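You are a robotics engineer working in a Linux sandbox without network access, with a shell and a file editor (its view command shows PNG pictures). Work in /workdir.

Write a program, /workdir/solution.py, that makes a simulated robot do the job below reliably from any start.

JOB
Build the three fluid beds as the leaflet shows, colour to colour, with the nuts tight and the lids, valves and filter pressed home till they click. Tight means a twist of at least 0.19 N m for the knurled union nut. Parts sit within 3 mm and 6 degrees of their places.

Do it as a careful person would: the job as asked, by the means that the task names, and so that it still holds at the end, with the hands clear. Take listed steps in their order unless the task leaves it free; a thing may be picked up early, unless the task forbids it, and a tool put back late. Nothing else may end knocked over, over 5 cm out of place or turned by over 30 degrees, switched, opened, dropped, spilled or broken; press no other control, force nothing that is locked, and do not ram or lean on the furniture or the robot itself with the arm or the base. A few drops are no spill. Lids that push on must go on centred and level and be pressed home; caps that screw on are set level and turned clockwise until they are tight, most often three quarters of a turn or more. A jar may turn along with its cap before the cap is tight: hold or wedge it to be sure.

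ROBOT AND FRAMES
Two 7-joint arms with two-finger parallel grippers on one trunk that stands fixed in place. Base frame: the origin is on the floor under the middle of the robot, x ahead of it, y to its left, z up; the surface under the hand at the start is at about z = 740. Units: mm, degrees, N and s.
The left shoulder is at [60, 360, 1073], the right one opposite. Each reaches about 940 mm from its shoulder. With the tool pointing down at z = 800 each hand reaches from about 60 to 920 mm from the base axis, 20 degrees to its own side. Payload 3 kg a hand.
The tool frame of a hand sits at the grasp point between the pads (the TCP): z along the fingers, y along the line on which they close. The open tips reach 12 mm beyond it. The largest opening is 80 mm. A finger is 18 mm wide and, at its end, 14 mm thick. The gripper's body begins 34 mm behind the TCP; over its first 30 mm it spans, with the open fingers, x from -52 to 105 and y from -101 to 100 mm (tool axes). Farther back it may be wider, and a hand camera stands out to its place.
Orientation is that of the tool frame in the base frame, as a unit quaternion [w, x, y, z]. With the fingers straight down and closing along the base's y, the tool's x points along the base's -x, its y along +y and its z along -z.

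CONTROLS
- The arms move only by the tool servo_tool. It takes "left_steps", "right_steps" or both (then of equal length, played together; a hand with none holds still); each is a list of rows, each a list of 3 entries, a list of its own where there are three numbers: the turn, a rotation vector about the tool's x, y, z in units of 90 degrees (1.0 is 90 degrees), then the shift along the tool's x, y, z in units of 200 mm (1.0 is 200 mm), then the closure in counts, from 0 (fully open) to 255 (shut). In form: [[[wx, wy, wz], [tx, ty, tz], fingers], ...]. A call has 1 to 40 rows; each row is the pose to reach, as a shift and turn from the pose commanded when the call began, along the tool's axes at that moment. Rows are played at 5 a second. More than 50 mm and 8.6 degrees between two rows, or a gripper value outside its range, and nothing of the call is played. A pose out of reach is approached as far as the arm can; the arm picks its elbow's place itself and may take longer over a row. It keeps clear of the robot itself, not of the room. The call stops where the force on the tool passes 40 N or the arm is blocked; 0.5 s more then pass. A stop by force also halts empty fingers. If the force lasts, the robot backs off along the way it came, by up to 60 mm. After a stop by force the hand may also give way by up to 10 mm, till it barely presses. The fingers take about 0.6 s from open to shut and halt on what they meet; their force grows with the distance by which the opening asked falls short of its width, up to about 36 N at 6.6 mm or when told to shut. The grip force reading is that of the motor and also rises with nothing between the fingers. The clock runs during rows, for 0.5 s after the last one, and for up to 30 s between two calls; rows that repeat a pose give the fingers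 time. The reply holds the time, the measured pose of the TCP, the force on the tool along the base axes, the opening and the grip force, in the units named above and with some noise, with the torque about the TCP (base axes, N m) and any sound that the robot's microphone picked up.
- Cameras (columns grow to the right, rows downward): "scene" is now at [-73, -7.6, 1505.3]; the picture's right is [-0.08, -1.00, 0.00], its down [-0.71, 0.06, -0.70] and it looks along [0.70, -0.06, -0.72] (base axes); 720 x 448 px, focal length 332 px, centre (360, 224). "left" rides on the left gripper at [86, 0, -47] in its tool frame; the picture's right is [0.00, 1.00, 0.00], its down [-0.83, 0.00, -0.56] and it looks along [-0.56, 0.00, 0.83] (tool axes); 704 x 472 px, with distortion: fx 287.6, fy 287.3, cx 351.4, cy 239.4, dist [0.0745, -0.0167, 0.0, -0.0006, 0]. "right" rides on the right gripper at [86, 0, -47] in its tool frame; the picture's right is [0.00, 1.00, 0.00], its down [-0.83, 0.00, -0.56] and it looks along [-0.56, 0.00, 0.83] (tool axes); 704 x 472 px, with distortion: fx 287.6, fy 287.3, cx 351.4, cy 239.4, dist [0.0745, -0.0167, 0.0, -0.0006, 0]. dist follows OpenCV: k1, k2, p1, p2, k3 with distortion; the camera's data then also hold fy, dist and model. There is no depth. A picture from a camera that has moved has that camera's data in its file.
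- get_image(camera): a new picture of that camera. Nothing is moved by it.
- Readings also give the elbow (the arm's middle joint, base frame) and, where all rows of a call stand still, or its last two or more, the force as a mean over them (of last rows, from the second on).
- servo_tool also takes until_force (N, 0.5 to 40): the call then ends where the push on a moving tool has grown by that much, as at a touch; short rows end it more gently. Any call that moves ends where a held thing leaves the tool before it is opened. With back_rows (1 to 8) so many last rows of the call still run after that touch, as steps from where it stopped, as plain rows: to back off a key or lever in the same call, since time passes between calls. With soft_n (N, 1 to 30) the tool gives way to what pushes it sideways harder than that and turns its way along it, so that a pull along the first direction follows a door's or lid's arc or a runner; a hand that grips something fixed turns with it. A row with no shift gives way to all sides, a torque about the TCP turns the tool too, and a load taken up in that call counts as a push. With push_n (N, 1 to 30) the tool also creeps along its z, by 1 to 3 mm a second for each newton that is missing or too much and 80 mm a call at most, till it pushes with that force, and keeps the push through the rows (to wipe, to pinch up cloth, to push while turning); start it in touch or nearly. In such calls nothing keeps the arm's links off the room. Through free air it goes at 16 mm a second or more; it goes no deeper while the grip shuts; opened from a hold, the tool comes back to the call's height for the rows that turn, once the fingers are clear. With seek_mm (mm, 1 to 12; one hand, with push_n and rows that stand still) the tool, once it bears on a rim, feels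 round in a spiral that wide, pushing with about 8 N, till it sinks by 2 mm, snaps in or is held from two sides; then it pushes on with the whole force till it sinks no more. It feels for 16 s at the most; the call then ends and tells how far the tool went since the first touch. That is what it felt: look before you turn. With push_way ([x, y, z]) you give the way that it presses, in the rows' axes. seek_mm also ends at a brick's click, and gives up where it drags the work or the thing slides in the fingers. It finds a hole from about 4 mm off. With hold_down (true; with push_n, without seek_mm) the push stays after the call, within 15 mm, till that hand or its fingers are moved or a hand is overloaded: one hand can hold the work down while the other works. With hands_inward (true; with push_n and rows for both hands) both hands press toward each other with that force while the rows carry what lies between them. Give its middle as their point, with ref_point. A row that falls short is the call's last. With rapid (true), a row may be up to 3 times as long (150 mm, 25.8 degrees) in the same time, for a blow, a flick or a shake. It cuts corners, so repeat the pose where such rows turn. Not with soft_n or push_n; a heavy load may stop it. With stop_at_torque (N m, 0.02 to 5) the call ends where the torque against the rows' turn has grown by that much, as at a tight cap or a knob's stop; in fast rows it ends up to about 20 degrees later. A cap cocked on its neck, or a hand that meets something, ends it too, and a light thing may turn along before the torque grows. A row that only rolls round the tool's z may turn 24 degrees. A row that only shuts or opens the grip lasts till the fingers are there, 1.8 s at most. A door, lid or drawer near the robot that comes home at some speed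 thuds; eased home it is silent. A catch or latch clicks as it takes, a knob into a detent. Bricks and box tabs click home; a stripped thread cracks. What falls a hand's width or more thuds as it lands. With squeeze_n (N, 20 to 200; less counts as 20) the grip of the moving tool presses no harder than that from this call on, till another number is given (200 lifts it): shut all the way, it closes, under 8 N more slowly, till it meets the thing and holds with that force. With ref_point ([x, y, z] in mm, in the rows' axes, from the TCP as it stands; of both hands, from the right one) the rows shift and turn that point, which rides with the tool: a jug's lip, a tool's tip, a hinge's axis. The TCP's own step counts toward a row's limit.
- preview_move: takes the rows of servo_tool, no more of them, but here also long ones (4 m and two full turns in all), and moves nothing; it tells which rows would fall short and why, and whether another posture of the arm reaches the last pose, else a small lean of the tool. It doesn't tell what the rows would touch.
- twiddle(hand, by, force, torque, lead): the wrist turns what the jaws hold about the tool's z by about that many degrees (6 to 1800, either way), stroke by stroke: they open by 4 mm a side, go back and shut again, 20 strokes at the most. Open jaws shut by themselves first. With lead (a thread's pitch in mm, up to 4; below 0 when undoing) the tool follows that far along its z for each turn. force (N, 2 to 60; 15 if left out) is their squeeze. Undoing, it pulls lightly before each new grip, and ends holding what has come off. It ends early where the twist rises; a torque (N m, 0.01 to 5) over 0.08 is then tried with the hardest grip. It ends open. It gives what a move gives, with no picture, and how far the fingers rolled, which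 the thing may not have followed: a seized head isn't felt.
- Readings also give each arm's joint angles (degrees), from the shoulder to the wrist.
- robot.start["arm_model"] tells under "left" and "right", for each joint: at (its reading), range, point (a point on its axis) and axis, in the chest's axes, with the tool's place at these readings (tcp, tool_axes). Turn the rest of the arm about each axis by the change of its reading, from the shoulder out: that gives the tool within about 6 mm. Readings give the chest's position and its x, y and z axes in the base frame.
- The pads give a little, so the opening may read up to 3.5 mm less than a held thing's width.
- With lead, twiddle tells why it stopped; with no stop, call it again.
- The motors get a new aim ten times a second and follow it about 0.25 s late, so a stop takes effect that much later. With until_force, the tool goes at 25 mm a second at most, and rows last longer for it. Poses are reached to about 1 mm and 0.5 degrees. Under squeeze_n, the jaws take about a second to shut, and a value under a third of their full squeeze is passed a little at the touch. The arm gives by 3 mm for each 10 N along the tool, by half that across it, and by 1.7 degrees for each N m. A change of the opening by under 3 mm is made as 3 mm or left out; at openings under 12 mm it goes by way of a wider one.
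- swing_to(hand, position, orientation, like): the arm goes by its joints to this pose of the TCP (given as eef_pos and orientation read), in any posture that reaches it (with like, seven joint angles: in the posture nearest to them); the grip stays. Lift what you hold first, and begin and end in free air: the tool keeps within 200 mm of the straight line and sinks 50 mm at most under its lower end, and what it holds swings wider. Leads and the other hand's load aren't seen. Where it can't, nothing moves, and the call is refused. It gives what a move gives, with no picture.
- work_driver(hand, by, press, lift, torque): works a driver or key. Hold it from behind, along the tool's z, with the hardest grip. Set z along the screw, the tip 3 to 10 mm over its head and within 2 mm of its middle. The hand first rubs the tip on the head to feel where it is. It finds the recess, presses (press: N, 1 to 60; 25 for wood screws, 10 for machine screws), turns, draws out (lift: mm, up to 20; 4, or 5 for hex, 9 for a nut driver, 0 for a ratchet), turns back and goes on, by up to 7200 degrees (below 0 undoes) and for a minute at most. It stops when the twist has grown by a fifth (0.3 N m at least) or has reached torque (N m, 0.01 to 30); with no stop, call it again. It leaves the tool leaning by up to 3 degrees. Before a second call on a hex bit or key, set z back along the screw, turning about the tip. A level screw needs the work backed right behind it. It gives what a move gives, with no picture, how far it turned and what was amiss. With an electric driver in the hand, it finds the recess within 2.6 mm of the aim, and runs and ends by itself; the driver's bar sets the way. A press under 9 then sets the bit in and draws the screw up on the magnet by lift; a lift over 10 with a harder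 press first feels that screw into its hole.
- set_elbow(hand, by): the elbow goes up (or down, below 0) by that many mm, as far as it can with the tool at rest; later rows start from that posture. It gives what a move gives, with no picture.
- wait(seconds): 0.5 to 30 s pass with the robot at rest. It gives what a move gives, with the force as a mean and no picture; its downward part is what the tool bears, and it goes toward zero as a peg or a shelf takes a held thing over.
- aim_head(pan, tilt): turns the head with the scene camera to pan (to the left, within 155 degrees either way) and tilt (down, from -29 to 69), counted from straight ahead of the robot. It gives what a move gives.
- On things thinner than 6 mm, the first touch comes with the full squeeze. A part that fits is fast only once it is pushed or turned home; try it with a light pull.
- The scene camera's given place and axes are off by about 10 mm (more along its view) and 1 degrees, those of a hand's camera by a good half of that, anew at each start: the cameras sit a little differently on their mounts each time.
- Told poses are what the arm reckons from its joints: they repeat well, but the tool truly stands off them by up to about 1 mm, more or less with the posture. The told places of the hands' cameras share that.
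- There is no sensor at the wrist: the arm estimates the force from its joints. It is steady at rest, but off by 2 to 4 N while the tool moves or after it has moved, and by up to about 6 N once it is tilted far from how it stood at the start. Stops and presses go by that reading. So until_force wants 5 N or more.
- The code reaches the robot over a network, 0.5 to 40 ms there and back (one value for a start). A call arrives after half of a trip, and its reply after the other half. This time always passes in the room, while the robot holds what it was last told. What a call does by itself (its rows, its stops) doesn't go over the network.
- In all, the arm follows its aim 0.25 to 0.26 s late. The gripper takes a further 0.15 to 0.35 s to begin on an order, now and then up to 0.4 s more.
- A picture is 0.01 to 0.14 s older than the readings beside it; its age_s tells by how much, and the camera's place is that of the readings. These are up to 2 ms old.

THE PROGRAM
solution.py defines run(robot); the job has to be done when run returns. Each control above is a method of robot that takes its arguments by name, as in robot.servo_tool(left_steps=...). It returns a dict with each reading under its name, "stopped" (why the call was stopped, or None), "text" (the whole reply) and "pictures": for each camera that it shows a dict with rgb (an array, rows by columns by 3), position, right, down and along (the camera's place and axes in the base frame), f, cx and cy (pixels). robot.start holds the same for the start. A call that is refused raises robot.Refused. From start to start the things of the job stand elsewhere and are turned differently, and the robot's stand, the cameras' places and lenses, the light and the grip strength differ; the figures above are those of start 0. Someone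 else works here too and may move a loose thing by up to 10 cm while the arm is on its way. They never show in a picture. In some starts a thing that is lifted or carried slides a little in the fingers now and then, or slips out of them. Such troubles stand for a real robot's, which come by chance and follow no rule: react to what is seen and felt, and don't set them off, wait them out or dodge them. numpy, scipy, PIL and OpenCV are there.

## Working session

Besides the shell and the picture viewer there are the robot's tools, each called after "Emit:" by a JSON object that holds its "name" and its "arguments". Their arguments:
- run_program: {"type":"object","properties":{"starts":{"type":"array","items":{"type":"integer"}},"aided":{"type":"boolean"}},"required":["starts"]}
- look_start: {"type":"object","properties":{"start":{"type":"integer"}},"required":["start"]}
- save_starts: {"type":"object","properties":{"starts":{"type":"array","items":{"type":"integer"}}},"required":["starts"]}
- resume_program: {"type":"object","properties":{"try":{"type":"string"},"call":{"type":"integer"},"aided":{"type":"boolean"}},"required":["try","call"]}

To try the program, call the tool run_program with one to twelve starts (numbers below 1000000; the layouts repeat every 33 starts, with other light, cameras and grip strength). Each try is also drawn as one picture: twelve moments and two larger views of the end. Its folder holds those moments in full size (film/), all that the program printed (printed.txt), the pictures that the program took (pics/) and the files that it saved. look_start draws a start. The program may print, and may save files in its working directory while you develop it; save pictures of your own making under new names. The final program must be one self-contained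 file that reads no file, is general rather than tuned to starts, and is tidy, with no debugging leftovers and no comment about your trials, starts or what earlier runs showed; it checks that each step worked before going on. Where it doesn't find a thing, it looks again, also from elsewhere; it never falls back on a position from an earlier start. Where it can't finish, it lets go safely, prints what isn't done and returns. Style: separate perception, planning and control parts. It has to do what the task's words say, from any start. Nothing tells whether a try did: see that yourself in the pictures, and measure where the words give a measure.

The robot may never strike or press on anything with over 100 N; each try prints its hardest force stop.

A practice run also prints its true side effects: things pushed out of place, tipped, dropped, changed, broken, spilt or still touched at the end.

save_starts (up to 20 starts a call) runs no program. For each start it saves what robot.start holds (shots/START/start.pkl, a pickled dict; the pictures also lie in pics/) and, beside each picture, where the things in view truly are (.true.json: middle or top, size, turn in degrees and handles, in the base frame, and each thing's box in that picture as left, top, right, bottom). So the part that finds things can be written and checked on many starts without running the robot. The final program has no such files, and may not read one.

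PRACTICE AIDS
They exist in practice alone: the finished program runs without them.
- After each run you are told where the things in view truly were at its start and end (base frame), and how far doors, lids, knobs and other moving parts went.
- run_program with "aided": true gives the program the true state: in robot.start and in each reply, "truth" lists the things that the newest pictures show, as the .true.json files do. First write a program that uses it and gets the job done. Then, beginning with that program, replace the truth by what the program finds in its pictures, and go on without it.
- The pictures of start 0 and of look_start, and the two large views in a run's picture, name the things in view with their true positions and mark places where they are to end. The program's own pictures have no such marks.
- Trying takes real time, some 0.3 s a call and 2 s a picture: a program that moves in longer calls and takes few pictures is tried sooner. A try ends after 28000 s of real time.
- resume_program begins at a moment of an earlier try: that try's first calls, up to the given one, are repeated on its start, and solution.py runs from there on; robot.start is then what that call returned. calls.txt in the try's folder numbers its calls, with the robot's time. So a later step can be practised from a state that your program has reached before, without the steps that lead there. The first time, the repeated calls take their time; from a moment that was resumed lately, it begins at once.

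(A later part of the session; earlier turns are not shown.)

```bash
cd /workdir/dev; cat src/a_head.py src/c_body.py src/f_reach.py
```

```text
"""Builds the three fluid beds of the leaflet with a two-armed robot.

The file has five parts: the kit's measures, perception (pictures to poses), planning (reach,
clearance, grasps, free spots), control (arm and jaws) and the job itself.
Units are mm, degrees and N; poses are in the base frame unless a name says otherwise.
"""
import re
from collections import Counter
from contextlib import suppress
from copy import copy
from dataclasses import dataclass, field, replace
from functools import lru_cache, partial
from itertools import permutations, product

import cv2
import numpy as np
from scipy.ndimage import binary_opening, distance_transform_edt, gaussian_filter1d, maximum_filter
from scipy.spatial.transform import Rotation

# ======================================================================================
# The kit
# ======================================================================================

TABLE_Z = 740.0
BED_COLOURS = ("purple", "green", "orange")

# Manifold frame: origin on the plate's top under the middle socket, x away from the labels.
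PLATE_X, PLATE_Y, PLATE_HEIGHT = (-84.2, 40.2), (-179.8, 140.0), 28.0
SOCKET_Y = (95.0, 0.0, -95.0)
SOCKET_HEIGHT, COLLAR_RADIUS = 23.4, 35.9
VALVE_HOLES = [np.array([-64.0, y, 0.0]) for y in SOCKET_Y]
FILTER_HOLE = np.array([-34.0, -158.0, 0.0])
HOLES = [(hole, 4.6) for hole in VALVE_HOLES] + [(FILTER_HOLE, 6.1)]

# The wooden valve rack; its frame lies in the middle of its top.
RACK_X, RACK_Y, RACK_HEIGHT = (-26.5, 26.5), (-103.0, 103.0), 18.0
RACK_HOLE_Y = (77.5, 27.5, -22.5, -77.5)

# Every part is a stack of hollow cylinders along its axis, which points up when it is fitted:
# (from, to, inner radius, outer radius, colour). "own" stands for the colour of its bed.
SHAPES = {
    "disc": [(-5, 5, 0, 22.3, "cream")],
    "ring": [(-4, 4, 17.2, 22.4, "black")],
    "tube": [(-31, -27.5, 17, 22.4, "white"), (-27.5, -9, 17, 20.05, "white"),
             (-9, 17.5, 17, 20.05, "own"), (17.5, 31, 17, 20.05, "white")],
    "nut": [(-9.5, 6, 25.8, 29.5, "grey"), (6, 9.5, 20.7, 29.5, "grey")],
    "lid": [(-7.5, 3.5, 20.3, 23.5, "own"), (3.5, 7.5, 0, 23.5, "own")],
    "valve": [(-17.7, -8.7, 0, 4.1, "brass"), (-8.7, 2.6, 0, 7.2, "brass"),
              (2.6, 6, 0, 2.5, "brass"), (6, 18, 0, 8.6, "red")],
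    "filter": [(-27.7, -18, 0, 5.8, "blue"), (-18, -10, 0, 12.8, "blue"), (-10, 8, 0, 12.2, "white"),
               (8, 14.8, 0, 12.8, "blue"), (14.8, 27.7, 0, 3.2, "blue")],
    "socket": [(-SOCKET_HEIGHT, 0, 22.9, 25.6, "grey")],
}
BEVELS = {"disc": 1.2, "ring": 1.3, "tube": 0.6, "nut": 0.6, "lid": 1.1, "valve": 0.6}
KEY_COLOUR = {"disc": "cream", "ring": "black", "tube": "own", "nut": "grey", "lid": "own",
              "valve": "red", "filter": "blue"}
STUB_LENGTH = 9.3
LYING_SLOPE = {"valve": 6.5, "tube": -2.4}

# The leaflet's steps in their order. For each part, the height of its middle over the plate when it
# is home, and when it first meets the mouth that takes it.
HEIGHTS = {"disc": (8.0, 28.4), "ring": (17.0, 27.4), "tube": (52.0, 54.4), "nut": (23.7, 92.5),
           "lid": (79.5, 90.5), "valve": (9.3, 17.7), "filter": (18.8, 27.7)}
NUT_PITCH, NUT_TRAVEL = 3.0, 9.0
# The hand can't follow these parts all the way: it lets them go with its TCP at this height over the plate.
RELEASE_HEIGHT = {"disc": 36.2, "ring": 36.2, "nut": 52.0}

UP = np.array([0.0, 0.0, 1.0])


class Trouble(Exception):
    """A step did not work; it may be tried again."""


def unit(v):
    v = np.asarray(v, float)
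    return v / np.maximum(np.linalg.norm(v, axis=-1, keepdims=True), 1e-9)


def turn(axis, degrees):
    return Rotation.from_rotvec(unit(axis) * np.radians(degrees)).as_matrix()


def heading(v):
    return float(np.degrees(np.arctan2(v[1], v[0])))


def direction(azimuth, elevation=0.0):
    a, e = np.radians([azimuth, elevation])
    return np.array([np.cos(a) * np.cos(e), np.sin(a) * np.cos(e), np.sin(e)])


def wrap(degrees):
    return (degrees + 180.0) % 360.0 - 180.0


def angle_between(a, b):
    return float(np.degrees(np.arccos(np.clip(np.dot(a, b), -1, 1))))


def flat_distance(a, b):
    return float(np.hypot(a[0] - b[0], a[1] - b[1]))


def at_height(point, z):
    return np.array([point[0], point[1], z], float)


def grid_points(xs, ys, zs):
    return np.array(list(product(xs, ys, zs)), float)


def corner_distance(a, b):
    """Signed distance to a solid, from the distances beyond two of its faces that meet squarely."""
    return np.hypot(np.maximum(a, 0), np.maximum(b, 0)) + np.minimum(np.maximum(a, b), 0)


@dataclass
class Frame:
    """A level frame, such as the manifold's."""
    origin: np.ndarray
    yaw: float

    def to_base(self, points):
        return np.asarray(points, float) @ turn(UP, self.yaw).T + self.origin

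    def from_base(self, points):
        return (np.asarray(points, float) - self.origin) @ turn(UP, self.yaw)


@dataclass(eq=False)
class Block:
    """A box on the table, with its frame on its top."""
    frame: Frame
    x: tuple
    y: tuple

    def beyond(self, points):
        """How far points lie outside it, seen from above."""
        local = self.frame.from_base(points)
        dx, dy = (np.abs(local[..., i] - np.mean(ends)) - np.ptp(ends) / 2
                  for i, ends in enumerate((self.x, self.y)))
        return corner_distance(dx, dy)

    def distance(self, points):
        return corner_distance(self.beyond(points), points[..., 2] - self.frame.origin[2])

@dataclass(eq=False)
class Body:
    """A part and its pose."""
    kind: str
    centre: np.ndarray
    axis: np.ndarray = field(default_factory=UP.copy)
    colour: str = ""

    def __str__(self):
        return f"{self.colour} {self.kind}".strip()

    @property
    def name(self):
        return self.kind, self.colour

    @property
    def layers(self):
        return SHAPES[self.kind]

    @property
    def radius(self):
        return max(layer[3] for layer in self.layers)

    @property
    def tilt(self):
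        return angle_between(self.axis, UP)

    @property
    def top(self):
        return self.centre[2] + self.extent(UP)

    @property
    def foot(self):
        return self.centre[2] - self.extent(-UP)

    def paint(self, colour):
        return self.colour if colour == "own" else colour

    def extent(self, way):
        """How far it reaches from its centre in this direction."""
        along = float(way @ self.axis)
        across = np.sqrt(max(1 - along ** 2, 0))
        return max(max(start * along, end * along) + outer * across for start, end, _, outer, _ in self.layers)

    def resting_on(self, floor):
        return replace(self, centre=at_height(self.centre, floor + self.extent(-UP)))

    def carried(self, position, rotation):
        """From the frame of a tool at this pose to the base frame."""
        return replace(self, centre=rotation @ self.centre + position, axis=rotation @ self.axis)

    def held_by(self, position, rotation):
        return self.carried(-rotation.T @ position, rotation.T)

    def girth(self, start, end):
        return 2 * max(layer[3] for layer in self.layers if layer[1] > start and layer[0] < end)

    def rim_points(self):
        u, v = self.across()
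        outward = circle(np.zeros(3), 1.0, 12)[0][:, :2] @ np.array([u, v])
        return np.vstack([self.centre + along * self.axis + layer[3] * outward
                          for layer in self.layers for along in layer[:2]])

    def across(self):
        first = unit(np.cross(self.axis, np.eye(3)[np.abs(self.axis).argmin()]))
        return first, np.cross(self.axis, first)

    def distance(self, points, hollow=False):
        """Signed distance of points to the part; its bore counts as filled unless it is taken as hollow."""
        local = points - self.centre
        along = local @ self.axis
        radial = np.sqrt(np.maximum((local ** 2).sum(-1) - along ** 2, 0))
        return np.min([corner_distance(np.maximum(radial - outer, inner - radial) if hollow else radial - outer,
                                       np.maximum(start - along, along - end))
                       for start, end, inner, outer, _ in self.layers], 0)

    def hits(self, eye, rays):
        """For each ray, how far it goes to the part (inf if it misses) and the layer met (-1 in the bore)."""
        local = eye - self.centre
        height, climb = local @ self.axis, rays @ self.axis + 1e-9
        square = np.maximum(1 - climb ** 2, 1e-9)
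        nearest = (height * climb - rays @ local) / square
        miss = local @ local - height ** 2 - square * nearest ** 2
        depth, layer = np.full(climb.shape, np.inf), np.full(climb.shape, -1)
        for index, (start, end, inner, outer, _) in enumerate(self.layers):
            ends = (start - height) / climb, (end - height) / climb
            wall, bore = (np.sqrt(np.maximum(r ** 2 - miss, 0) / square) for r in (outer - 0.05, inner))
            enter = np.maximum(np.minimum(*ends), nearest - wall)
            in_bore = np.abs(enter - nearest) < bore
            enter = np.where(in_bore, nearest + bore, enter)
            first = (enter < np.minimum(np.maximum(*ends), nearest + wall)) & (enter < depth)
            depth, layer = np.where(first, enter, depth), np.where(first, np.where(in_bore, -1, index), layer)
        return depth, layer

    def hides(self, points, eye):
        return self.hits(eye, unit(points - eye))[0] < np.linalg.norm(points - eye, axis=-1) - 0.8

    def outline(self, eye, spacing=2.0):
        """Points on the edges that show from the eye, and the edges' directions there."""
        u, v = self.across()
        bevel, first, last = BEVELS.get(self.kind, 0.0), self.layers[0], self.layers[-1]
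        rims = {(first[0], first[2], 0), (first[0], first[3], bevel), (last[1], last[2], 0), (last[1], last[3], bevel)}
        rims |= {(below[1], layer[3], 0) for below, above in zip(self.layers, self.layers[1:])
                 if below[3:] != above[3:] for layer in (below, above)}
        points, tangents, insets = [], [], []
        for along, radius, inset in sorted(rims):
            angles = np.linspace(0, 2 * np.pi, int(2 * np.pi * radius / spacing), endpoint=False)[:, None]
            outward = np.cos(angles) * u + np.sin(angles) * v
            points.append(self.centre + along * self.axis + radius * outward)
            tangents.append(np.cross(self.axis, outward))
            sight = eye - points[-1]
            steep = np.abs(sight @ self.axis) > np.abs((sight * outward).sum(1))
            insets.append(inset * np.where(steep[:, None], np.sign(along) * self.axis, outward))
        sideways = np.cross(self.axis, eye - self.centre)
        away = np.linalg.norm(sideways)
        for start, end, _, radius, _ in self.layers:
            if away > radius + 1:
                share = radius / away
                spine = self.centre + np.arange(start + 0.7, end - 0.5, spacing)[:, None] * self.axis
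                for side in (1, -1):
                    outward = side * np.sqrt(1 - share ** 2) * sideways + share * np.cross(sideways, self.axis)
                    points.append(spine + share * outward)
                    tangents.append(np.tile(self.axis, (len(spine), 1)))
                    insets.append(np.zeros_like(spine))
        points, tangents, insets = np.vstack(points), np.vstack(tangents), np.vstack(insets)
        shown = ~self.hides(points, eye)
        return (points - insets)[shown], tangents[shown]


def plan_seats(colours):
    """Every part in its finished place, in the manifold's frame and the leaflet's order."""
    seats = []
    for kind, (home, _) in HEIGHTS.items():
        places = {"valve": VALVE_HOLES, "filter": [FILTER_HOLE]}.get(kind, [(0, y) for y in SOCKET_Y])
        seats += [Body(kind, at_height(place, home), colour=colour if KEY_COLOUR[kind] == "own" else "")
                  for place, colour in zip(places, colours)]
    return seats
# ======================================================================================
# Planning: reach
# ======================================================================================

TOOL_DOWN = np.diag([-1.0, 1.0, -1.0])


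def tool_rotation(yaw=0.0, lean=0.0):
    """Fingers down and closing level. A positive lean lowers the camera's side of the hand."""
    return turn(UP, yaw) @ turn([0, 1, 0], -lean) @ TOOL_DOWN


def tool_yaw(rotation):
    return heading(rotation[:, 1]) - 90.0


class Reach:
    """One arm's kinematics."""

    WRIST_BEHIND, WRIST_ASIDE = 207.0, 88.0
    FOREARM_RADIUS, FOREARM_BULGE = 65.0, 78.0
    STRETCH = (300.0, 712.0)
    ROLL = (-192.0, 80.0)

    def __init__(self, start, side):
        model, chest = start["arm_model"][side], np.array(start["chest position"], float)
        self.sign = 1.0 if side == "left" else -1.0
        self.rest = np.array(model["at"], float)
        self.low, self.high = np.array(model["range"], float).T
        self.points, self.axes = np.array(model["point"]) + chest, unit(model["axis"])
        self.tcp, self.tool = np.array(model["tcp"]) + chest, np.array(model["tool_axes"]).T
        self.shoulder = self.points[0]

    def roll(self, position, yaw):
        """About the last joint's angle at this yaw."""
        return wrap(self.sign * (yaw - heading(position - self.shoulder)) + 45.0) - 45.0

    def unwound_yaw(self, position, rotation):
        """The yaw, counted so that a steady change of it never passes the last joint's stop."""
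        return heading(position - self.shoulder) + self.sign * self.roll(position, tool_yaw(rotation))

    def wrist(self, position, rotation):
        """About where the forearm ends."""
        along = rotation[:, 2]
        arm = position - self.WRIST_BEHIND * along - self.shoulder
        return self.shoulder + arm - self.WRIST_ASIDE * unit(arm - along * (arm @ along))

    def stretch(self, position, rotation):
        return float(np.linalg.norm(self.wrist(position, rotation) - self.shoulder))

    def allows(self, position, rotation, spare=0.0):
        return (self.STRETCH[0] + spare < self.stretch(position, rotation) < self.STRETCH[1] - spare
                and self.ROLL[0] + spare / 2 < self.roll(position, tool_yaw(rotation)) < self.ROLL[1] - spare / 2)

    def between(self, start, end, pace, spin):
        """Poses from `start` on to `end`, at most `pace` mm and `spin` degrees apart."""
        (p0, r0), (p1, r1) = start, end
        yaw0, yaw1 = self.unwound_yaw(p0, r0), self.unwound_yaw(p1, r1)
        lean0 = turn(UP, -yaw0) @ r0
        change = Rotation.from_matrix(turn(UP, -yaw1) @ r1 @ lean0.T).as_rotvec()
        angle = np.hypot(yaw1 - yaw0, np.degrees(np.linalg.norm(change)))
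        count = max(1, int(np.ceil(max(np.linalg.norm(p1 - p0) / pace, angle / spin))))
        return [(p0 + (p1 - p0) * s,
                 turn(UP, yaw0 + (yaw1 - yaw0) * s) @ Rotation.from_rotvec(change * s).as_matrix() @ lean0)
                for s in np.arange(1, count + 1) / count]

    def through(self, stops, pace, spin):
        """Poses from the first stop on through all the others."""
        return [pose for leg in zip(stops, stops[1:]) for pose in self.between(*leg, pace, spin)]

    def forward(self, joints):
        steps = Rotation.from_rotvec(self.axes * np.radians(joints - self.rest)[:, None]).as_matrix()
        rotation, shift = np.eye(3), np.zeros(3)
        points, axes = np.zeros((7, 3)), np.zeros((7, 3))
        for i in range(7):
            points[i], axes[i] = rotation @ self.points[i] + shift, rotation @ self.axes[i]
            rotation = rotation @ steps[i]
            shift = points[i] - rotation @ self.points[i]
        return rotation @ self.tcp + shift, rotation @ self.tool, points, axes

    def _step(self, joints, position, rotation):
        """The least motion of the joints toward a pose, the Jacobian, and how far off the pose is."""
        tcp, tool, points, axes = self.forward(joints)
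        error = np.r_[position - tcp, 200 * Rotation.from_matrix(rotation @ tool.T).as_rotvec()]
        jacobian = np.vstack([np.cross(axes, tcp - points).T, 200 * axes.T])
        step = np.degrees(jacobian.T @ np.linalg.solve(jacobian @ jacobian.T + 100 * np.eye(6), error))
        return step, jacobian, np.linalg.norm(error)

    def track(self, joints, poses):
        """The joints' angles while the arm follows these poses."""
        angles = []
        for pose in poses:
            joints = joints + self._step(joints, *pose)[0]
            angles.append(joints)
        return np.array(angles)

    def forearm(self, joints):
        """Points along the middle of the forearm, which bulges to its inner side."""
        _, _, points, axes = self.forward(joints)
        along, aside, _ = grid_points([0, 0.1, 0.25, 0.5, 1], [0, 0.5, 1], [0]).T[..., None]
        return points[5] + along * (points[3] - points[5]) - aside * self.sign * self.FOREARM_BULGE * axes[5]

    def margin(self, joints):
        """How far the joints are from the nearest stop."""
        return np.minimum(joints - self.low, self.high - joints).min(-1)

    def has_drifted(self, joints):
        """Whether the elbow or the wrist has strayed far from the best posture."""
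        position, rotation, points, _ = self.forward(joints)
        best = self.posture(position, rotation)[0]
        return np.linalg.norm(points[3] - self.forward(best)[2][3]) > 90 or abs(joints[4] - best[4]) > 60

    def posture(self, position, rotation):
        """Joint angles for a pose, elbow high and far from the stops, and the least margin left."""
        joints = np.array([-self.sign * heading(position - self.shoulder), 30, 0, 100, 0, 45,
                           self.roll(position, tool_yaw(rotation))])
        for remaining in range(70, 0, -1):
            step, jacobian, error = self._step(joints, position, rotation)
            if remaining > 5:
                wish = 30 * (np.exp((self.low - joints) / 20) - np.exp((joints - self.high) / 20))
                wish[[2, 4]] -= 0.1 * joints[[2, 4]]
                free = np.linalg.svd(jacobian)[2][-1]
                step += free * np.clip(free @ wish, -6, 6)
            joints += step * min(1.0, 15 / max(np.abs(step).max(), 1e-9))
        return joints, (self.margin(joints) if error < 2 else -90.0)
```

```bash
cd /workdir/dev; cat src/g_plan.py
```

```text
# ======================================================================================
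# Planning: clearance, grasps, free spots and routes
# ======================================================================================

HAND_BODY = np.vstack(
    [grid_points([-18, 0, 18], np.linspace(-102, 102, 21), [-34, -58, -83, -108]),
     grid_points([-52, -42, -32], [-16, 0, 16], [-45, -62, -80]),
     grid_points([-25, 0, 25], [-90, -68], [-115, -155])]
    + [grid_points([x], [-13, 0, 13], [z]) for x, z in
       [(35, -85), (55, -75), (73, -61), (85, -55), (97, -49), (103, -58), (109, -68), (90, -82)]]
    + [circle(np.array([0, 0, z]), radius, 12)[0] for z, radius in [(-110, 45), (-150, 50), (-200, 65), (-250, 65)]])

# The fingertips' height over the foot of a standing part, and where along a lying part they may take it.
TIP_HEIGHT = {"disc": 5.5, "ring": 4.5, "tube": 40.0, "nut": 12.0, "lid": 8.0, "valve": 25.0, "filter": 30.0}
STATIONS = {"valve": (12, 16, 8, -3, -7), "filter": (4, -4, 12, -12, 17, -20)}
# The soft ring stays round only when it is held by its wall: the opening then, and its middle's offset.
WALL_GRIP, WALL_OFFSET = 7.0, 18.5
# The opening at which the fingertips push a part along.
FORK_OPENING = 8

# Leans of the hand: to stand a valve or the filter up, to get at an awkward part, to tip one over.
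RAISING_LEAN, AWKWARD_LEANS, TIPPING_LEANS = -47.0, (0, 10, -15, 20, 30, -30, 42, -47), (-50, -45, 40, 45)

# How far from level a part may be put down and still fall back into place.
SLANT_LIMIT = {"disc": 55, "ring": 55, "tube": 15, "nut": 42, "lid": 42, "valve": 40, "filter": 40}

# A fitted tube keeps the palm off its nut, so the pads' corners take the nut from the side, just short of its axis.
PAD_CORNER, NUT_GRIP_HEIGHT = np.array([-9.0, 0.8, 12.0]), 28.0
# Pads that slip far on a tight nut are wedged off it, so its last turn is made in short, gentle strokes.
SHORT_STROKE, LAST_TURN = 13.0, 60.0

# Heights of the TCP: clear of the work, ready to begin, and parked out of the other arm's way.
CLEAR_HEIGHT, READY_HEIGHT, PARKED_HEIGHT = 970.0, 1060.0, 1330.0
# The most that a joint can turn from one waypoint to the next, and the room left between forearm and wall.
WRIST_PACE, WALL_ROOM = 25.0, 93.0


@lru_cache(maxsize=200)
def hand_points(opening):
    depths, *outline = np.array(FINGER_SECTIONS, float)[::-1].T
    fingers = []
    for z, side in product((12, 7, 2, -5, -14, -24), (1, -1)):
        half, inner, outer = (np.interp(z, depths, values) for values in outline)
        fingers.append(grid_points(np.linspace(-half, half, 5), side * (opening / 2 + np.linspace(inner, outer, 4)), [z]))
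    return np.vstack(fingers + [HAND_BODY])


def hand_at(position, rotation, opening):
    return hand_points(round(opening)) @ rotation.T + position


def swept(points, way, step=10.0):
    """Points all along their way."""
    shares = np.linspace(0, 1, int(np.linalg.norm(way) / step) + 2)
    return (points + shares[:, None, None] * way).reshape(-1, 3)


def clearance(points, solids, enough=20.0):
    for solid in solids:
        if not isinstance(solid, Body) or ((points - solid.centre) ** 2).sum(1).min() < (40 + enough) ** 2:
            enough = min(enough, float(solid.distance(points).min()))
    return enough


def view_pose(target, distance, yaw, lean):
    rotation = tool_rotation(yaw, lean)
    return target - rotation @ (CAMERA_PLACE + distance * CAMERA_SIGHT), rotation


def centred(held):
    """How a part sits in the tool's frame once the pads have closed on it."""
    axis = held.axis if abs(held.axis[1]) > 0.7 else unit(held.axis * [1, 0, 1])
    x, y, z = held.centre
    return replace(held, centre=np.array([x, np.sign(y) * WALL_OFFSET * (held.kind == "ring"), z]), axis=axis)


def by_cost(grasps, like):
    """Grasps from best to worst, in favour of those turned like the given rotation."""
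    return sorted(grasps, key=lambda g: g.cost - (0 if like is None else np.trace(like.T @ g.rotation) > 2.97))


def lean_for(held, elevation):
    """The lean of the hand that brings a held part's axis nearest to this elevation, and what is left."""
    leans = np.radians(np.arange(-50, 50.1, 0.25))
    heights = -held.axis[0] * np.sin(leans) - held.axis[2] * np.cos(leans)
    misses = np.abs(np.degrees(np.arcsin(np.clip(heights, -1, 1))) - elevation)
    best = np.argmin(misses + 10 * np.abs(leans))
    return float(np.degrees(leans[best])), float(misses[best])


def holding_pose(held, centre, yaw, elevation=90.0):
    """The tool's pose that puts a held part's middle at `centre`."""
    rotation = tool_rotation(yaw, lean_for(held, elevation)[0])
    return centre - rotation @ held.centre, rotation


def fitting_pose(held, seat, frame, yaw):
    """The tool's pose when it has brought a held part as far into its seat as it can."""
    position, rotation = holding_pose(held, frame.to_base(seat.centre), yaw)
    return at_height(position, max(position[2], frame.origin[2] + RELEASE_HEIGHT.get(seat.kind, 0))), rotation


def resting_pose(held, spot, yaw, elevation):
    """The tool's pose that puts a held part on this spot of the table, or as near it as the fingers allow."""
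    part = held.carried(*holding_pose(held, spot, yaw, elevation)).resting_on(spot[2])
    position, rotation = holding_pose(held, part.centre, yaw, elevation)
    return position + max(spot[2] + 1 - hand_at(position, rotation, 70)[:, 2].min(), 0) * UP, rotation


def likeliest_offset(misses, yaw):
    """Where to try next for a seat that was missed at these offsets. The camera errs most along its sight."""
    offsets = grid_points(np.arange(-5, 5.1, 0.25), np.arange(-3, 3.1, 0.25), [0])
    chance = 1 / (1 + (offsets[:, 0] / 2) ** 2 + offsets[:, 1] ** 2) ** 2
    offsets = offsets @ turn(UP, yaw).T
    for miss in misses:
        chance *= 1 - 0.8 * np.exp(-(np.linalg.norm(offsets - miss * [1, 1, 0], axis=1) / 1.05) ** 4)
    return offsets[chance.argmax()]


def resting_elevation(part):
    """How a part is to be put down. An overturned one is righted by way of its side."""
    if part.kind in STATIONS:
        return LYING_SLOPE.get(part.kind, 0.0)
    return 90.0 if part.tilt < 135 else 0.0


def grip_lines(part):
    """Ways to take a part: yaw, place of the fingertips, width between the pads, room needed, drawback."""
    for yaw in np.arange(0, 360, 15) + (heading(part.axis) if part.tilt > 5 else 0):
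        skew = abs(direction(yaw + 90) @ part.axis)
        if abs(part.axis[2]) > 0.8 or part.kind == "ring":
            along = (TIP_HEIGHT[part.kind] if part.axis[2] > 0 else 3) - part.layers[-1][1]
            tips = part.centre + along * part.axis * np.sign(part.axis[2])
            width = part.girth(along, 99) if part.axis[2] > 0 else 2 * part.radius
            if skew < 0.1 and part.kind == "ring":
                for offset in (WALL_OFFSET, -WALL_OFFSET):
                    yield yaw, tips + offset * direction(yaw + 90), WALL_GRIP, WALL_GRIP, 0.0
            elif skew < 0.1:
                yield yaw, tips, width, width, 0.0
        elif skew < 0.52:
            for rank, station in enumerate(STATIONS.get(part.kind, (0, 15) if part.kind == "tube" else (0,))):
                width = part.girth(station - 8, station + 8)
                for depth, drawback in ((min(width / 2 - 1.8, 11), 0), (3.5, 2)):
                    yield (yaw, part.centre + station * part.axis - depth * UP, width, width + 20 * skew,
                           drawback + 0.6 * rank + 10 * skew)
        elif skew > 0.95 and part.kind in STATIONS:
            length = part.layers[-1][1] - part.layers[0][0]
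            for shift in (0, 2, -2, 4, -4, 6, -6):
                yield (yaw, at_height(part.centre + shift * direction(yaw), part.foot + 2), length, length + 2,
                       2.5 + 0.3 * abs(shift) + 60 * (1 - skew))


@dataclass
class Grasp:
    side: str
    position: np.ndarray
    rotation: np.ndarray
    width: float
    opening: float
    held: Body
    cost: float


@dataclass
class Strokes:
    """How a hand turns a nut: from the first yaw to the last, again and again."""
    side: str
    axis_point: np.ndarray
    lean: float
    first: float
    last: float
    shortfall: float = 4.0
    squeeze: float = 200.0

    @property
    def middle(self):
        return (self.first + self.last) / 2

    def next(self, turn_left):
        """The stroke for a nut that has this far to go."""
        span = self.first - self.last
        if turn_left > LAST_TURN + SHORT_STROKE:
            return replace(self, last=self.first - min(turn_left - LAST_TURN, span))
        half = min(SHORT_STROKE, span - 3) / 2
        return replace(self, first=self.middle + half, last=self.middle - half, shortfall=1.5, squeeze=29.0)

    def pose(self, yaw):
        rotation = tool_rotation(yaw, self.lean)
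        return self.axis_point - self.shortfall * direction(yaw) - rotation @ PAD_CORNER, rotation

    def arc(self, start, end, shift=np.zeros(3), sink=0.0):
        shares = np.linspace(0, 1, int(np.ceil(abs(end - start) / 6)) + 1)[1:]
        poses = [self.pose(start + (end - start) * share) for share in shares]
        return [(position + shift - sink * share * UP, rotation) for (position, rotation), share in zip(poses, shares)]


@dataclass
class Planner:
    bench: Bench
    reaches: dict
    shunned: list = field(default_factory=list)

    def supposing(self, loose, fitted=None):
        """A planner for the bench with other parts on it."""
        bench = copy(self.bench)
        bench.loose, bench.fitted = loose, bench.fitted if fitted is None else fitted
        return replace(self, bench=bench)

    def solids_round(self, side, place):
        """All solids but those that are stacked at this place."""
        return [solid for solid in self.bench.solids(side)
                if not (isinstance(solid, Body) and flat_distance(solid.centre, place) < 9)]

    def shun(self, side, position, rotation):
        """Keeps later plans away from a pose that the arm didn't get to."""
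        self.shunned.append((side, position, rotation))

    def within_reach(self, side, position, rotation, spare=0.0):
        reach = self.reaches[side]
        to_wall = self.bench.wall.beyond(reach.wrist(position, rotation)) - reach.FOREARM_RADIUS - reach.FOREARM_BULGE
        return reach.allows(position, rotation, spare) and reach.sign * position[1] > -330 and to_wall > 32 + spare

    def comfortable(self, side, position, rotation, spare=0.0):
        """Whether the arm can hold a pose with its joints off their stops and its wrist off all things."""
        reach, manifold = self.reaches[side], self.bench.manifold(side)
        if not self.within_reach(side, position, rotation) or any(
                arm == side and flat_distance(position, place) < 25 and np.trace(rotation.T @ turned) > 2.9
                for arm, place, turned in self.shunned):
            return False
        wrist, slant = reach.wrist(position, rotation), np.hypot(*rotation[:2, 2])
        tall = [body for body in manifold.bodies + self.bench.loose if body.top > manifold.table + 45]
        return (wrist[2] > manifold.table + 95 and clearance(wrist[None], tall, 250) > 80 + (80 + 8 * spare) * slant
                and (slant < 0.44 or reach.posture(position, rotation)[1] > 8 + spare))

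    def is_burdened(self, part):
        """Whether another loose part lies on this one."""
        higher = [other for other in self.bench.loose if other.centre[2] > part.centre[2]]
        return clearance(part.rim_points() + 8 * UP, higher) < -1

    def grasps(self, part, side, leans, spare, drawbacks=99.0):
        """The grasps by one arm that keep clear of all else."""
        reach, table, found = self.reaches[side], self.bench.manifold(side).table, []
        solids = self.bench.solids(side, but=part)
        for (yaw, tips, width, span, drawback), lean in product(list(grip_lines(part)), leans):
            rotation, edge = tool_rotation(yaw, lean), 9 * np.clip(lean / 40, -1, 1)
            position = tips - rotation @ [edge, 0, 12] - 3 * UP * (lean != 0 and part.tilt < 20)
            position[2] += max(table + 1.5 - (position + rotation @ [9 * np.sign(lean), 0, 12])[2], 0)
            if drawback > drawbacks or not self.within_reach(side, position, rotation):
                continue
            held = centred(part.held_by(position, rotation))
            for gap in (6, 3):
                points = hand_at(position, rotation, span + 2 * gap)
                free = clearance(points, solids, 6.0)
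                if (free > 1.3 + spare and points[-len(HAND_BODY):, 2].min() > table + 6
                        and part.distance(points, hollow=part.kind == "ring").min() > 1
                        and clearance(swept(points[:-len(HAND_BODY)], 25 * UP), solids, 2.0) > 1):
                    cost = (drawback + 0.05 * abs(lean) + 0.01 * abs(reach.roll(position, yaw) + 20)
                            + 0.1 * max(reach.stretch(position, rotation) - 690, 0)
                            - 0.7 * free - 0.3 * gap - 0.004 * reach.sign * position[1])
                    found.append(Grasp(side, position, rotation, width, span + 2 * gap, held, cost))
        return found

    def fitting_yaw(self, held, seat, side):
        """The yaw at which a hand can bring a held part into its seat, or None."""
        frame = self.bench.frames[side]
        solids = self.solids_round(side, frame.to_base(seat.centre))
        for room, yaw in product((8, 3), (0, -20, 20, -45, 45, -70, -90)):
            yaw = frame.yaw + self.reaches[side].sign * yaw
            position, rotation = fitting_pose(held, seat, frame, yaw)
            if (clearance(hand_at(position, rotation, 2 * held.radius + 12), solids) > room
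                    and self.comfortable(side, position, rotation)):
                return yaw
        return None

    def fitting_grasp(self, part, seat, sides, like=None, spare=0.0):
        """A grasp from which the part can go straight into its seat, or None."""
        lean = 0.0 if part.tilt < 20 else RAISING_LEAN
        if lean and part.kind not in STATIONS:
            return None
        grasps = [grasp for side in sides for grasp in self.grasps(part, side, [lean], spare, drawbacks=0.5)]
        for grasp in by_cost(grasps, like):
            if (lean_for(grasp.held, 90)[1] < 1
                    and self.comfortable(grasp.side, grasp.position, grasp.rotation, spare + 6 * (like is None))
                    and self.fitting_yaw(grasp.held, seat, grasp.side) is not None):
                return grasp
        return None

    def moving_grasp(self, part, sides, like=None, spare=0.0):
        """Any grasp from which the part can be put down as it should lie, or None."""
        elevation = resting_elevation(part)
        leans = TIPPING_LEANS if abs(90 - part.tilt - elevation) > 50 else AWKWARD_LEANS
        grasps = [grasp for side in sides for grasp in self.grasps(part, side, leans, spare)]
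        for limit, grasp in product((12, SLANT_LIMIT[part.kind]), by_cost(grasps, like)):
            if (lean_for(grasp.held, elevation)[1] < limit
                    and self.comfortable(grasp.side, grasp.position, grasp.rotation, spare)):
                return grasp
        return None

    def escapes(self, part):
        """Ways in which a part can slide to where there is more room round it, the best first."""
        solids, yaw = self.bench.solids(but=part), self.bench.manifold().frame.yaw
        points = part.rim_points() + 4 * UP
        squeeze, ways = min(clearance(points, solids), 0) - 1.5, []
        for azimuth, length in product(range(0, 360, 15), (25, 45, 70, 100, 135)):
            way = length * direction(yaw + azimuth)
            around = circle(part.centre + way, part.radius + 24, 16)[0]
            if clearance(swept(points, way), solids) > squeeze:
                cramped = np.mean(np.min([solid.distance(around) for solid in solids], 0) < 1)
                ways.append((600 * cramped + length, way))
        return [way for _, way in sorted(ways, key=lambda option: option[0])]

    def shove(self, part):
        """How the fingertips can push a part along: the side, the tool's first pose and its way; or None."""
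        solids = self.bench.solids(but=part)
        for way in self.escapes(part):
            behind = at_height(part.centre, part.foot + 3) - (part.extent(-unit(way)) + 3) * unit(way)
            sides = sorted(self.reaches, key=lambda side: -self.reaches[side].sign * behind[1])
            for lean, spin, side in product((0, 20, -20, 40, -40), (0, 180, 90, -90), sides):
                rotation = tool_rotation(heading(way) + spin, lean)
                tips = hand_at(np.zeros(3), rotation, FORK_OPENING)[:-len(HAND_BODY)]
                tips = tips[tips[:, 2] < tips[:, 2].min() + part.top - part.foot]
                position = behind - (tips @ unit(way)).max() * unit(way) - tips[:, 2].min() * UP
                hand = hand_at(position, rotation, FORK_OPENING)
                if (all(self.within_reach(side, position + share * way, rotation) for share in (0, 1))
                        and clearance(swept(hand, 30 * UP), solids + [part], 2.0) > 1.3
                        and clearance(swept(hand, way), solids, 2.0) > 1.3
                        and all(self.comfortable(side, position + share * way, rotation) for share in (0, 1))):
                    return side, position, rotation, way
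        return None

    def free_spots(self, side):
        """Places on the table with room all round, away from the work; first those before the manifold."""
        bench = self.bench
        near = bench.frames[side].to_base([-190, 130 * self.reaches[side].sign, 0])
        spots = Map(bench.low, bench.high, 20.0).points.reshape(-1, 3) + bench.manifold(side).table * UP
        room = np.min([solid.distance(spots + 5 * UP) for solid in bench.solids(side)], 0)
        edge = bench.clutter.to_edge[bench.clutter.patch.index(spots)]
        cost = np.linalg.norm(spots - near, axis=1) - 3 * np.minimum(room, 80)
        good = (room > 45) & (edge > 90) & (bench.manifold().plate.beyond(spots) > 100)
        return spots[good][np.argsort(cost[good])]

    def resting_place(self, held, elevation, side):
        """The spot and yaw at which a hand can put a part down so that it is easy to take up again for fitting."""
        bench, solids, steps = self.bench, self.bench.solids(side), list(HEIGHTS)
        seat = next(seat for seat in bench.open_seats() if seat.name == held.name)
        later = self.supposing([part for part in bench.loose if steps.index(part.kind) >= steps.index(held.kind)],
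                               [body for body in bench.seats if steps.index(body.kind) <= steps.index(held.kind)])
        offset = heading(holding_pose(held, UP, 0, elevation)[1] @ held.axis) if elevation < 45 else 0
        for spot, course in product(self.free_spots(side)[:150], (0, -30, 30, -60, -90)):
            yaw = course * self.reaches[side].sign - offset
            pose = resting_pose(held, spot, yaw, elevation)
            if not self.within_reach(side, *pose, 25) or clearance(hand_at(*pose, 70), solids) < 8:
                continue
            part = held.carried(*pose).resting_on(spot[2])
            upright = elevation > 45 or held.kind in STATIONS
            if self.comfortable(side, *pose) and (later.fitting_grasp(part, seat, self.reaches, spare=4) if upright
                                                  else self.moving_grasp(part, self.reaches, spare=4)):
                return spot, yaw
        raise Trouble(f"there is no free place for the {held}")

    def blocker(self, part):
        """The loose part that is most in the way of taking this one, or None."""
        grasp = self.supposing([]).moving_grasp(part, self.reaches)
        if grasp is None:
            return None
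        points = np.vstack([hand_at(grasp.position, grasp.rotation, grasp.opening), part.rim_points() + 8 * UP])
        return self.nearest_loose(points, but=part)

    def nearest_loose(self, points, but=None):
        others = [part for part in self.bench.loose if part is not but and clearance(points, [part]) < 5]
        return min(others, key=lambda part: clearance(points, [part]), default=None)

    def next_for(self, seat):
        """The loose part to be dealt with next for this seat: one that lies on it, or else one that belongs in it."""
        points = swept(self.bench.manifold().frame.to_base(seat.rim_points()), 30 * UP)
        return self.nearest_loose(points) or max((part for part in self.bench.loose if part.name == seat.name),
                                                 key=lambda part: part.centre[1])

    def hemmed_in(self):
        """A loose part that no hand could take once the beds stand, or None."""
        later = self.supposing([], [seat for seat in self.bench.seats if seat.kind != "filter"])
        return next((part for part in self.bench.loose if not later.moving_grasp(part, self.reaches, spare=3)), None)

    def nut_strokes(self, nut):
        """The longest strokes with which a hand can turn this nut."""
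        without = self.supposing(self.bench.loose, [body for body in self.bench.fitted if body is not nut])
        options = []
        for side, lean in product(self.reaches, (50, 38)):
            frame = self.bench.frames[side]
            plan = Strokes(side, frame.to_base(at_height(nut.centre, NUT_GRIP_HEIGHT)), lean, frame.yaw, frame.yaw)
            solids = without.bench.solids(side)

            def possible(yaw):
                return clearance(hand_at(*plan.pose(yaw), 68), solids) > 4 and self.comfortable(side, *plan.pose(yaw))

            if possible(frame.yaw):
                for step in (8, 4, 2, 1, 0.5):
                    while plan.first - frame.yaw < 32 and possible(plan.first + step):
                        plan.first += step
                    while frame.yaw - plan.last < 32 and possible(plan.last - step):
                        plan.last -= step
            options.append(plan)
        return max(options, key=lambda plan: min(plan.first - plan.last, 30)
                   + 0.01 * self.reaches[plan.side].sign * plan.axis_point[1])

    def nut_blocker(self, nut):
        plan = self.supposing([]).nut_strokes(nut)
        yaw = self.bench.frames[plan.side].yaw
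        part = self.nearest_loose(np.vstack([hand_at(*pose, 68) for pose in plan.arc(yaw + 14, yaw - 8)]))
        if part is None:
            raise Trouble("no hand can get at a nut")
        return part

    def tamping_pose(self, part, opening, side):
        """The tool's pose with its fingertips on a part's top, one of them on its high side."""
        solids = self.solids_round(side, part.centre)
        across = heading(part.axis) + 90 if part.tilt > 4 else 0.0
        for lean, spin in product((0, 15, 25), (0, 180, 30, -30, 150, -150, 60, -60, 90, -90)):
            rotation = tool_rotation(across + spin, lean)
            position = at_height(part.centre, part.top) - rotation @ (PAD_CORNER if lean else [0, 0, 12])
            if (clearance(hand_at(position - 5 * UP, rotation, opening), solids) > 4
                    and self.comfortable(side, position, rotation)):
                return position, rotation
        raise Trouble(f"the {part} can't be pressed")

    def overlook(self, side, target, distance, yaw, lean):
        """A pose, as near to the wish as may be, from which the hand's camera looks down on a point."""
        solids = self.bench.solids(side)
        for more, extra, spin in product((0, 15, -15, 30, -30, 45, -55), (0, 50, 110), (0, 45, -45, 90, -90, 180)):
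            position, rotation = view_pose(target, distance + extra, yaw + spin, np.clip(lean + more, -50, 50))
            if self.comfortable(side, position, rotation) and clearance(hand_at(position, rotation, 80), solids) > 15:
                return position, rotation
        raise Trouble("a place on the table can't be looked at")

    def hazard(self, side, points):
        """How bad it would be if a part fell at these places: on other things, into a socket or off the table."""
        bench, patch = self.bench, Map(self.bench.low, self.bench.high, 10.0)
        ground = patch.points + (bench.manifold(side).table + 5) * UP
        x, y, _ = np.moveaxis(bench.frames[side].from_base(ground), -1, 0)
        hazard = (3 * ramp(np.min([solid.distance(ground) for solid in bench.solids(side)], 0), 40, 20)
                  + 12 * ramp(np.min([np.hypot(x, y - socket) for socket in SOCKET_Y], 0), 70, 40)
                  + 4 * ramp(bench.clutter.to_edge[bench.clutter.patch.index(ground)], 180, 80))
        return hazard[patch.index(points)]

    def courses(self, side, start, goal, laden):
        """Ways across the table, the best first: straight, or by a corner at which the hand turns, upright if far."""
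        (p0, r0), (p1, r1) = start, goal
        if laden:
            p0, p1 = (at_height(end, min(p0[2], p1[2])) for end in (p0, p1))
        middle = (p0 + p1) / 2
        corners = Map(np.minimum(p0, p1) - 180, np.maximum(p0, p1) + 200, 45.0).points.reshape(-1, 3)
        corners = np.vstack([middle, corners + middle[2] * UP])
        ends, shares = np.array([p0, p1])[:, None], np.linspace(0.02, 0.98, 25)[:, None, None, None]
        hazard = self.hazard(side, ends + shares * (corners - ends)).mean(0) if laden else 0
        cost = (np.linalg.norm(corners - ends, axis=2) * (1 + hazard)).sum(0)
        cost[0] -= 60
        yaws = tool_yaw(r0), tool_yaw(r1)
        turning = [r0] + [tool_rotation(yaw) for yaw in yaws if abs(wrap(yaws[1] - yaws[0])) > 50] + [r1]
        for index in np.argsort(cost)[:90]:
            yield [(p0, r0)] + [(corners[index], rotation) for rotation in turning if index] + [(p1, r1)]

    def raised(self, side, poses, angles, cloud):
        """The poses, lifted so far that the forearm and these points of the tool pass over all things; or None."""
        solids, reach, heights, lift = self.bench.solids(side), self.reaches[side], [], 0
        solids.remove(self.bench.wall)
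        for (position, rotation), joints in zip(poses, angles):
            room = min(12.0, 1 + 0.2 * min(flat_distance(position, poses[end][0]) for end in (0, -1)))
            points, forearm = cloud @ rotation.T + position, reach.forearm(joints)
            lowest = min(points[:, 2].min(), forearm[:, 2].min() - reach.FOREARM_RADIUS)
            lift = max(lift - 16, TABLE_Z + 14 - lowest, 0)
            while (clearance(points + lift * UP, solids) < room or clearance(points + (lift - 10) * UP, solids) <= 0
                   or clearance(forearm + lift * UP, solids, 99) < reach.FOREARM_RADIUS + room):
                lift += 8
                if lift > 200:
                    return None
            heights.append(position[2] + lift)
        apart = np.abs(np.subtract.outer(range(len(poses)), range(len(poses))))
        heights = (heights - 14 * np.maximum(apart - 1, 0)).max(1)
        poses = [(at_height(position, z), rotation) for (position, rotation), z in zip(poses, heights)]
        return poses if all(reach.allows(*pose, -5) for pose in poses) else None

    def can_follow(self, side, angles):
        """Whether the joints keep off their stops and within their pace, and the forearm off the wall."""
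        reach = self.reaches[side]
        to_wall = [self.bench.wall.beyond(reach.forearm(joints)).min() - reach.FOREARM_RADIUS for joints in angles]
        to_stops = reach.margin(angles)
        return (min(to_wall) > min(WALL_ROOM, to_wall[0] - 1) and to_stops.min() > min(2, to_stops[0] - 1)
                and np.abs(np.diff(angles, axis=0)).max() < WRIST_PACE)

    def route(self, side, joints, start, goal, opening, held):
        """Waypoints by which the arm gets to a pose without touching anything, or None."""
        reach = self.reaches[side]
        cloud = np.vstack([hand_points(round(opening))] + ([held.rim_points()] if held else []))
        for stops in self.courses(side, start, goal, held is not None):
            poses = stops[:1] + reach.through(stops, 12 if held else 17, 3.9)
            if all(reach.allows(*pose, -40) for pose in poses):
                angles = reach.track(joints, reach.between(start, poses[0], 40, 8) + poses)[-len(poses):]
                if reach.margin(angles).min() > -15 and (poses := self.raised(side, poses, angles, cloud)):
                    waypoints = poses[:-1:2] + [poses[-1], goal]
                    if self.can_follow(side, reach.track(joints, [start] + reach.through([start] + waypoints, 40, 8))):
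                        return waypoints
        return None
```

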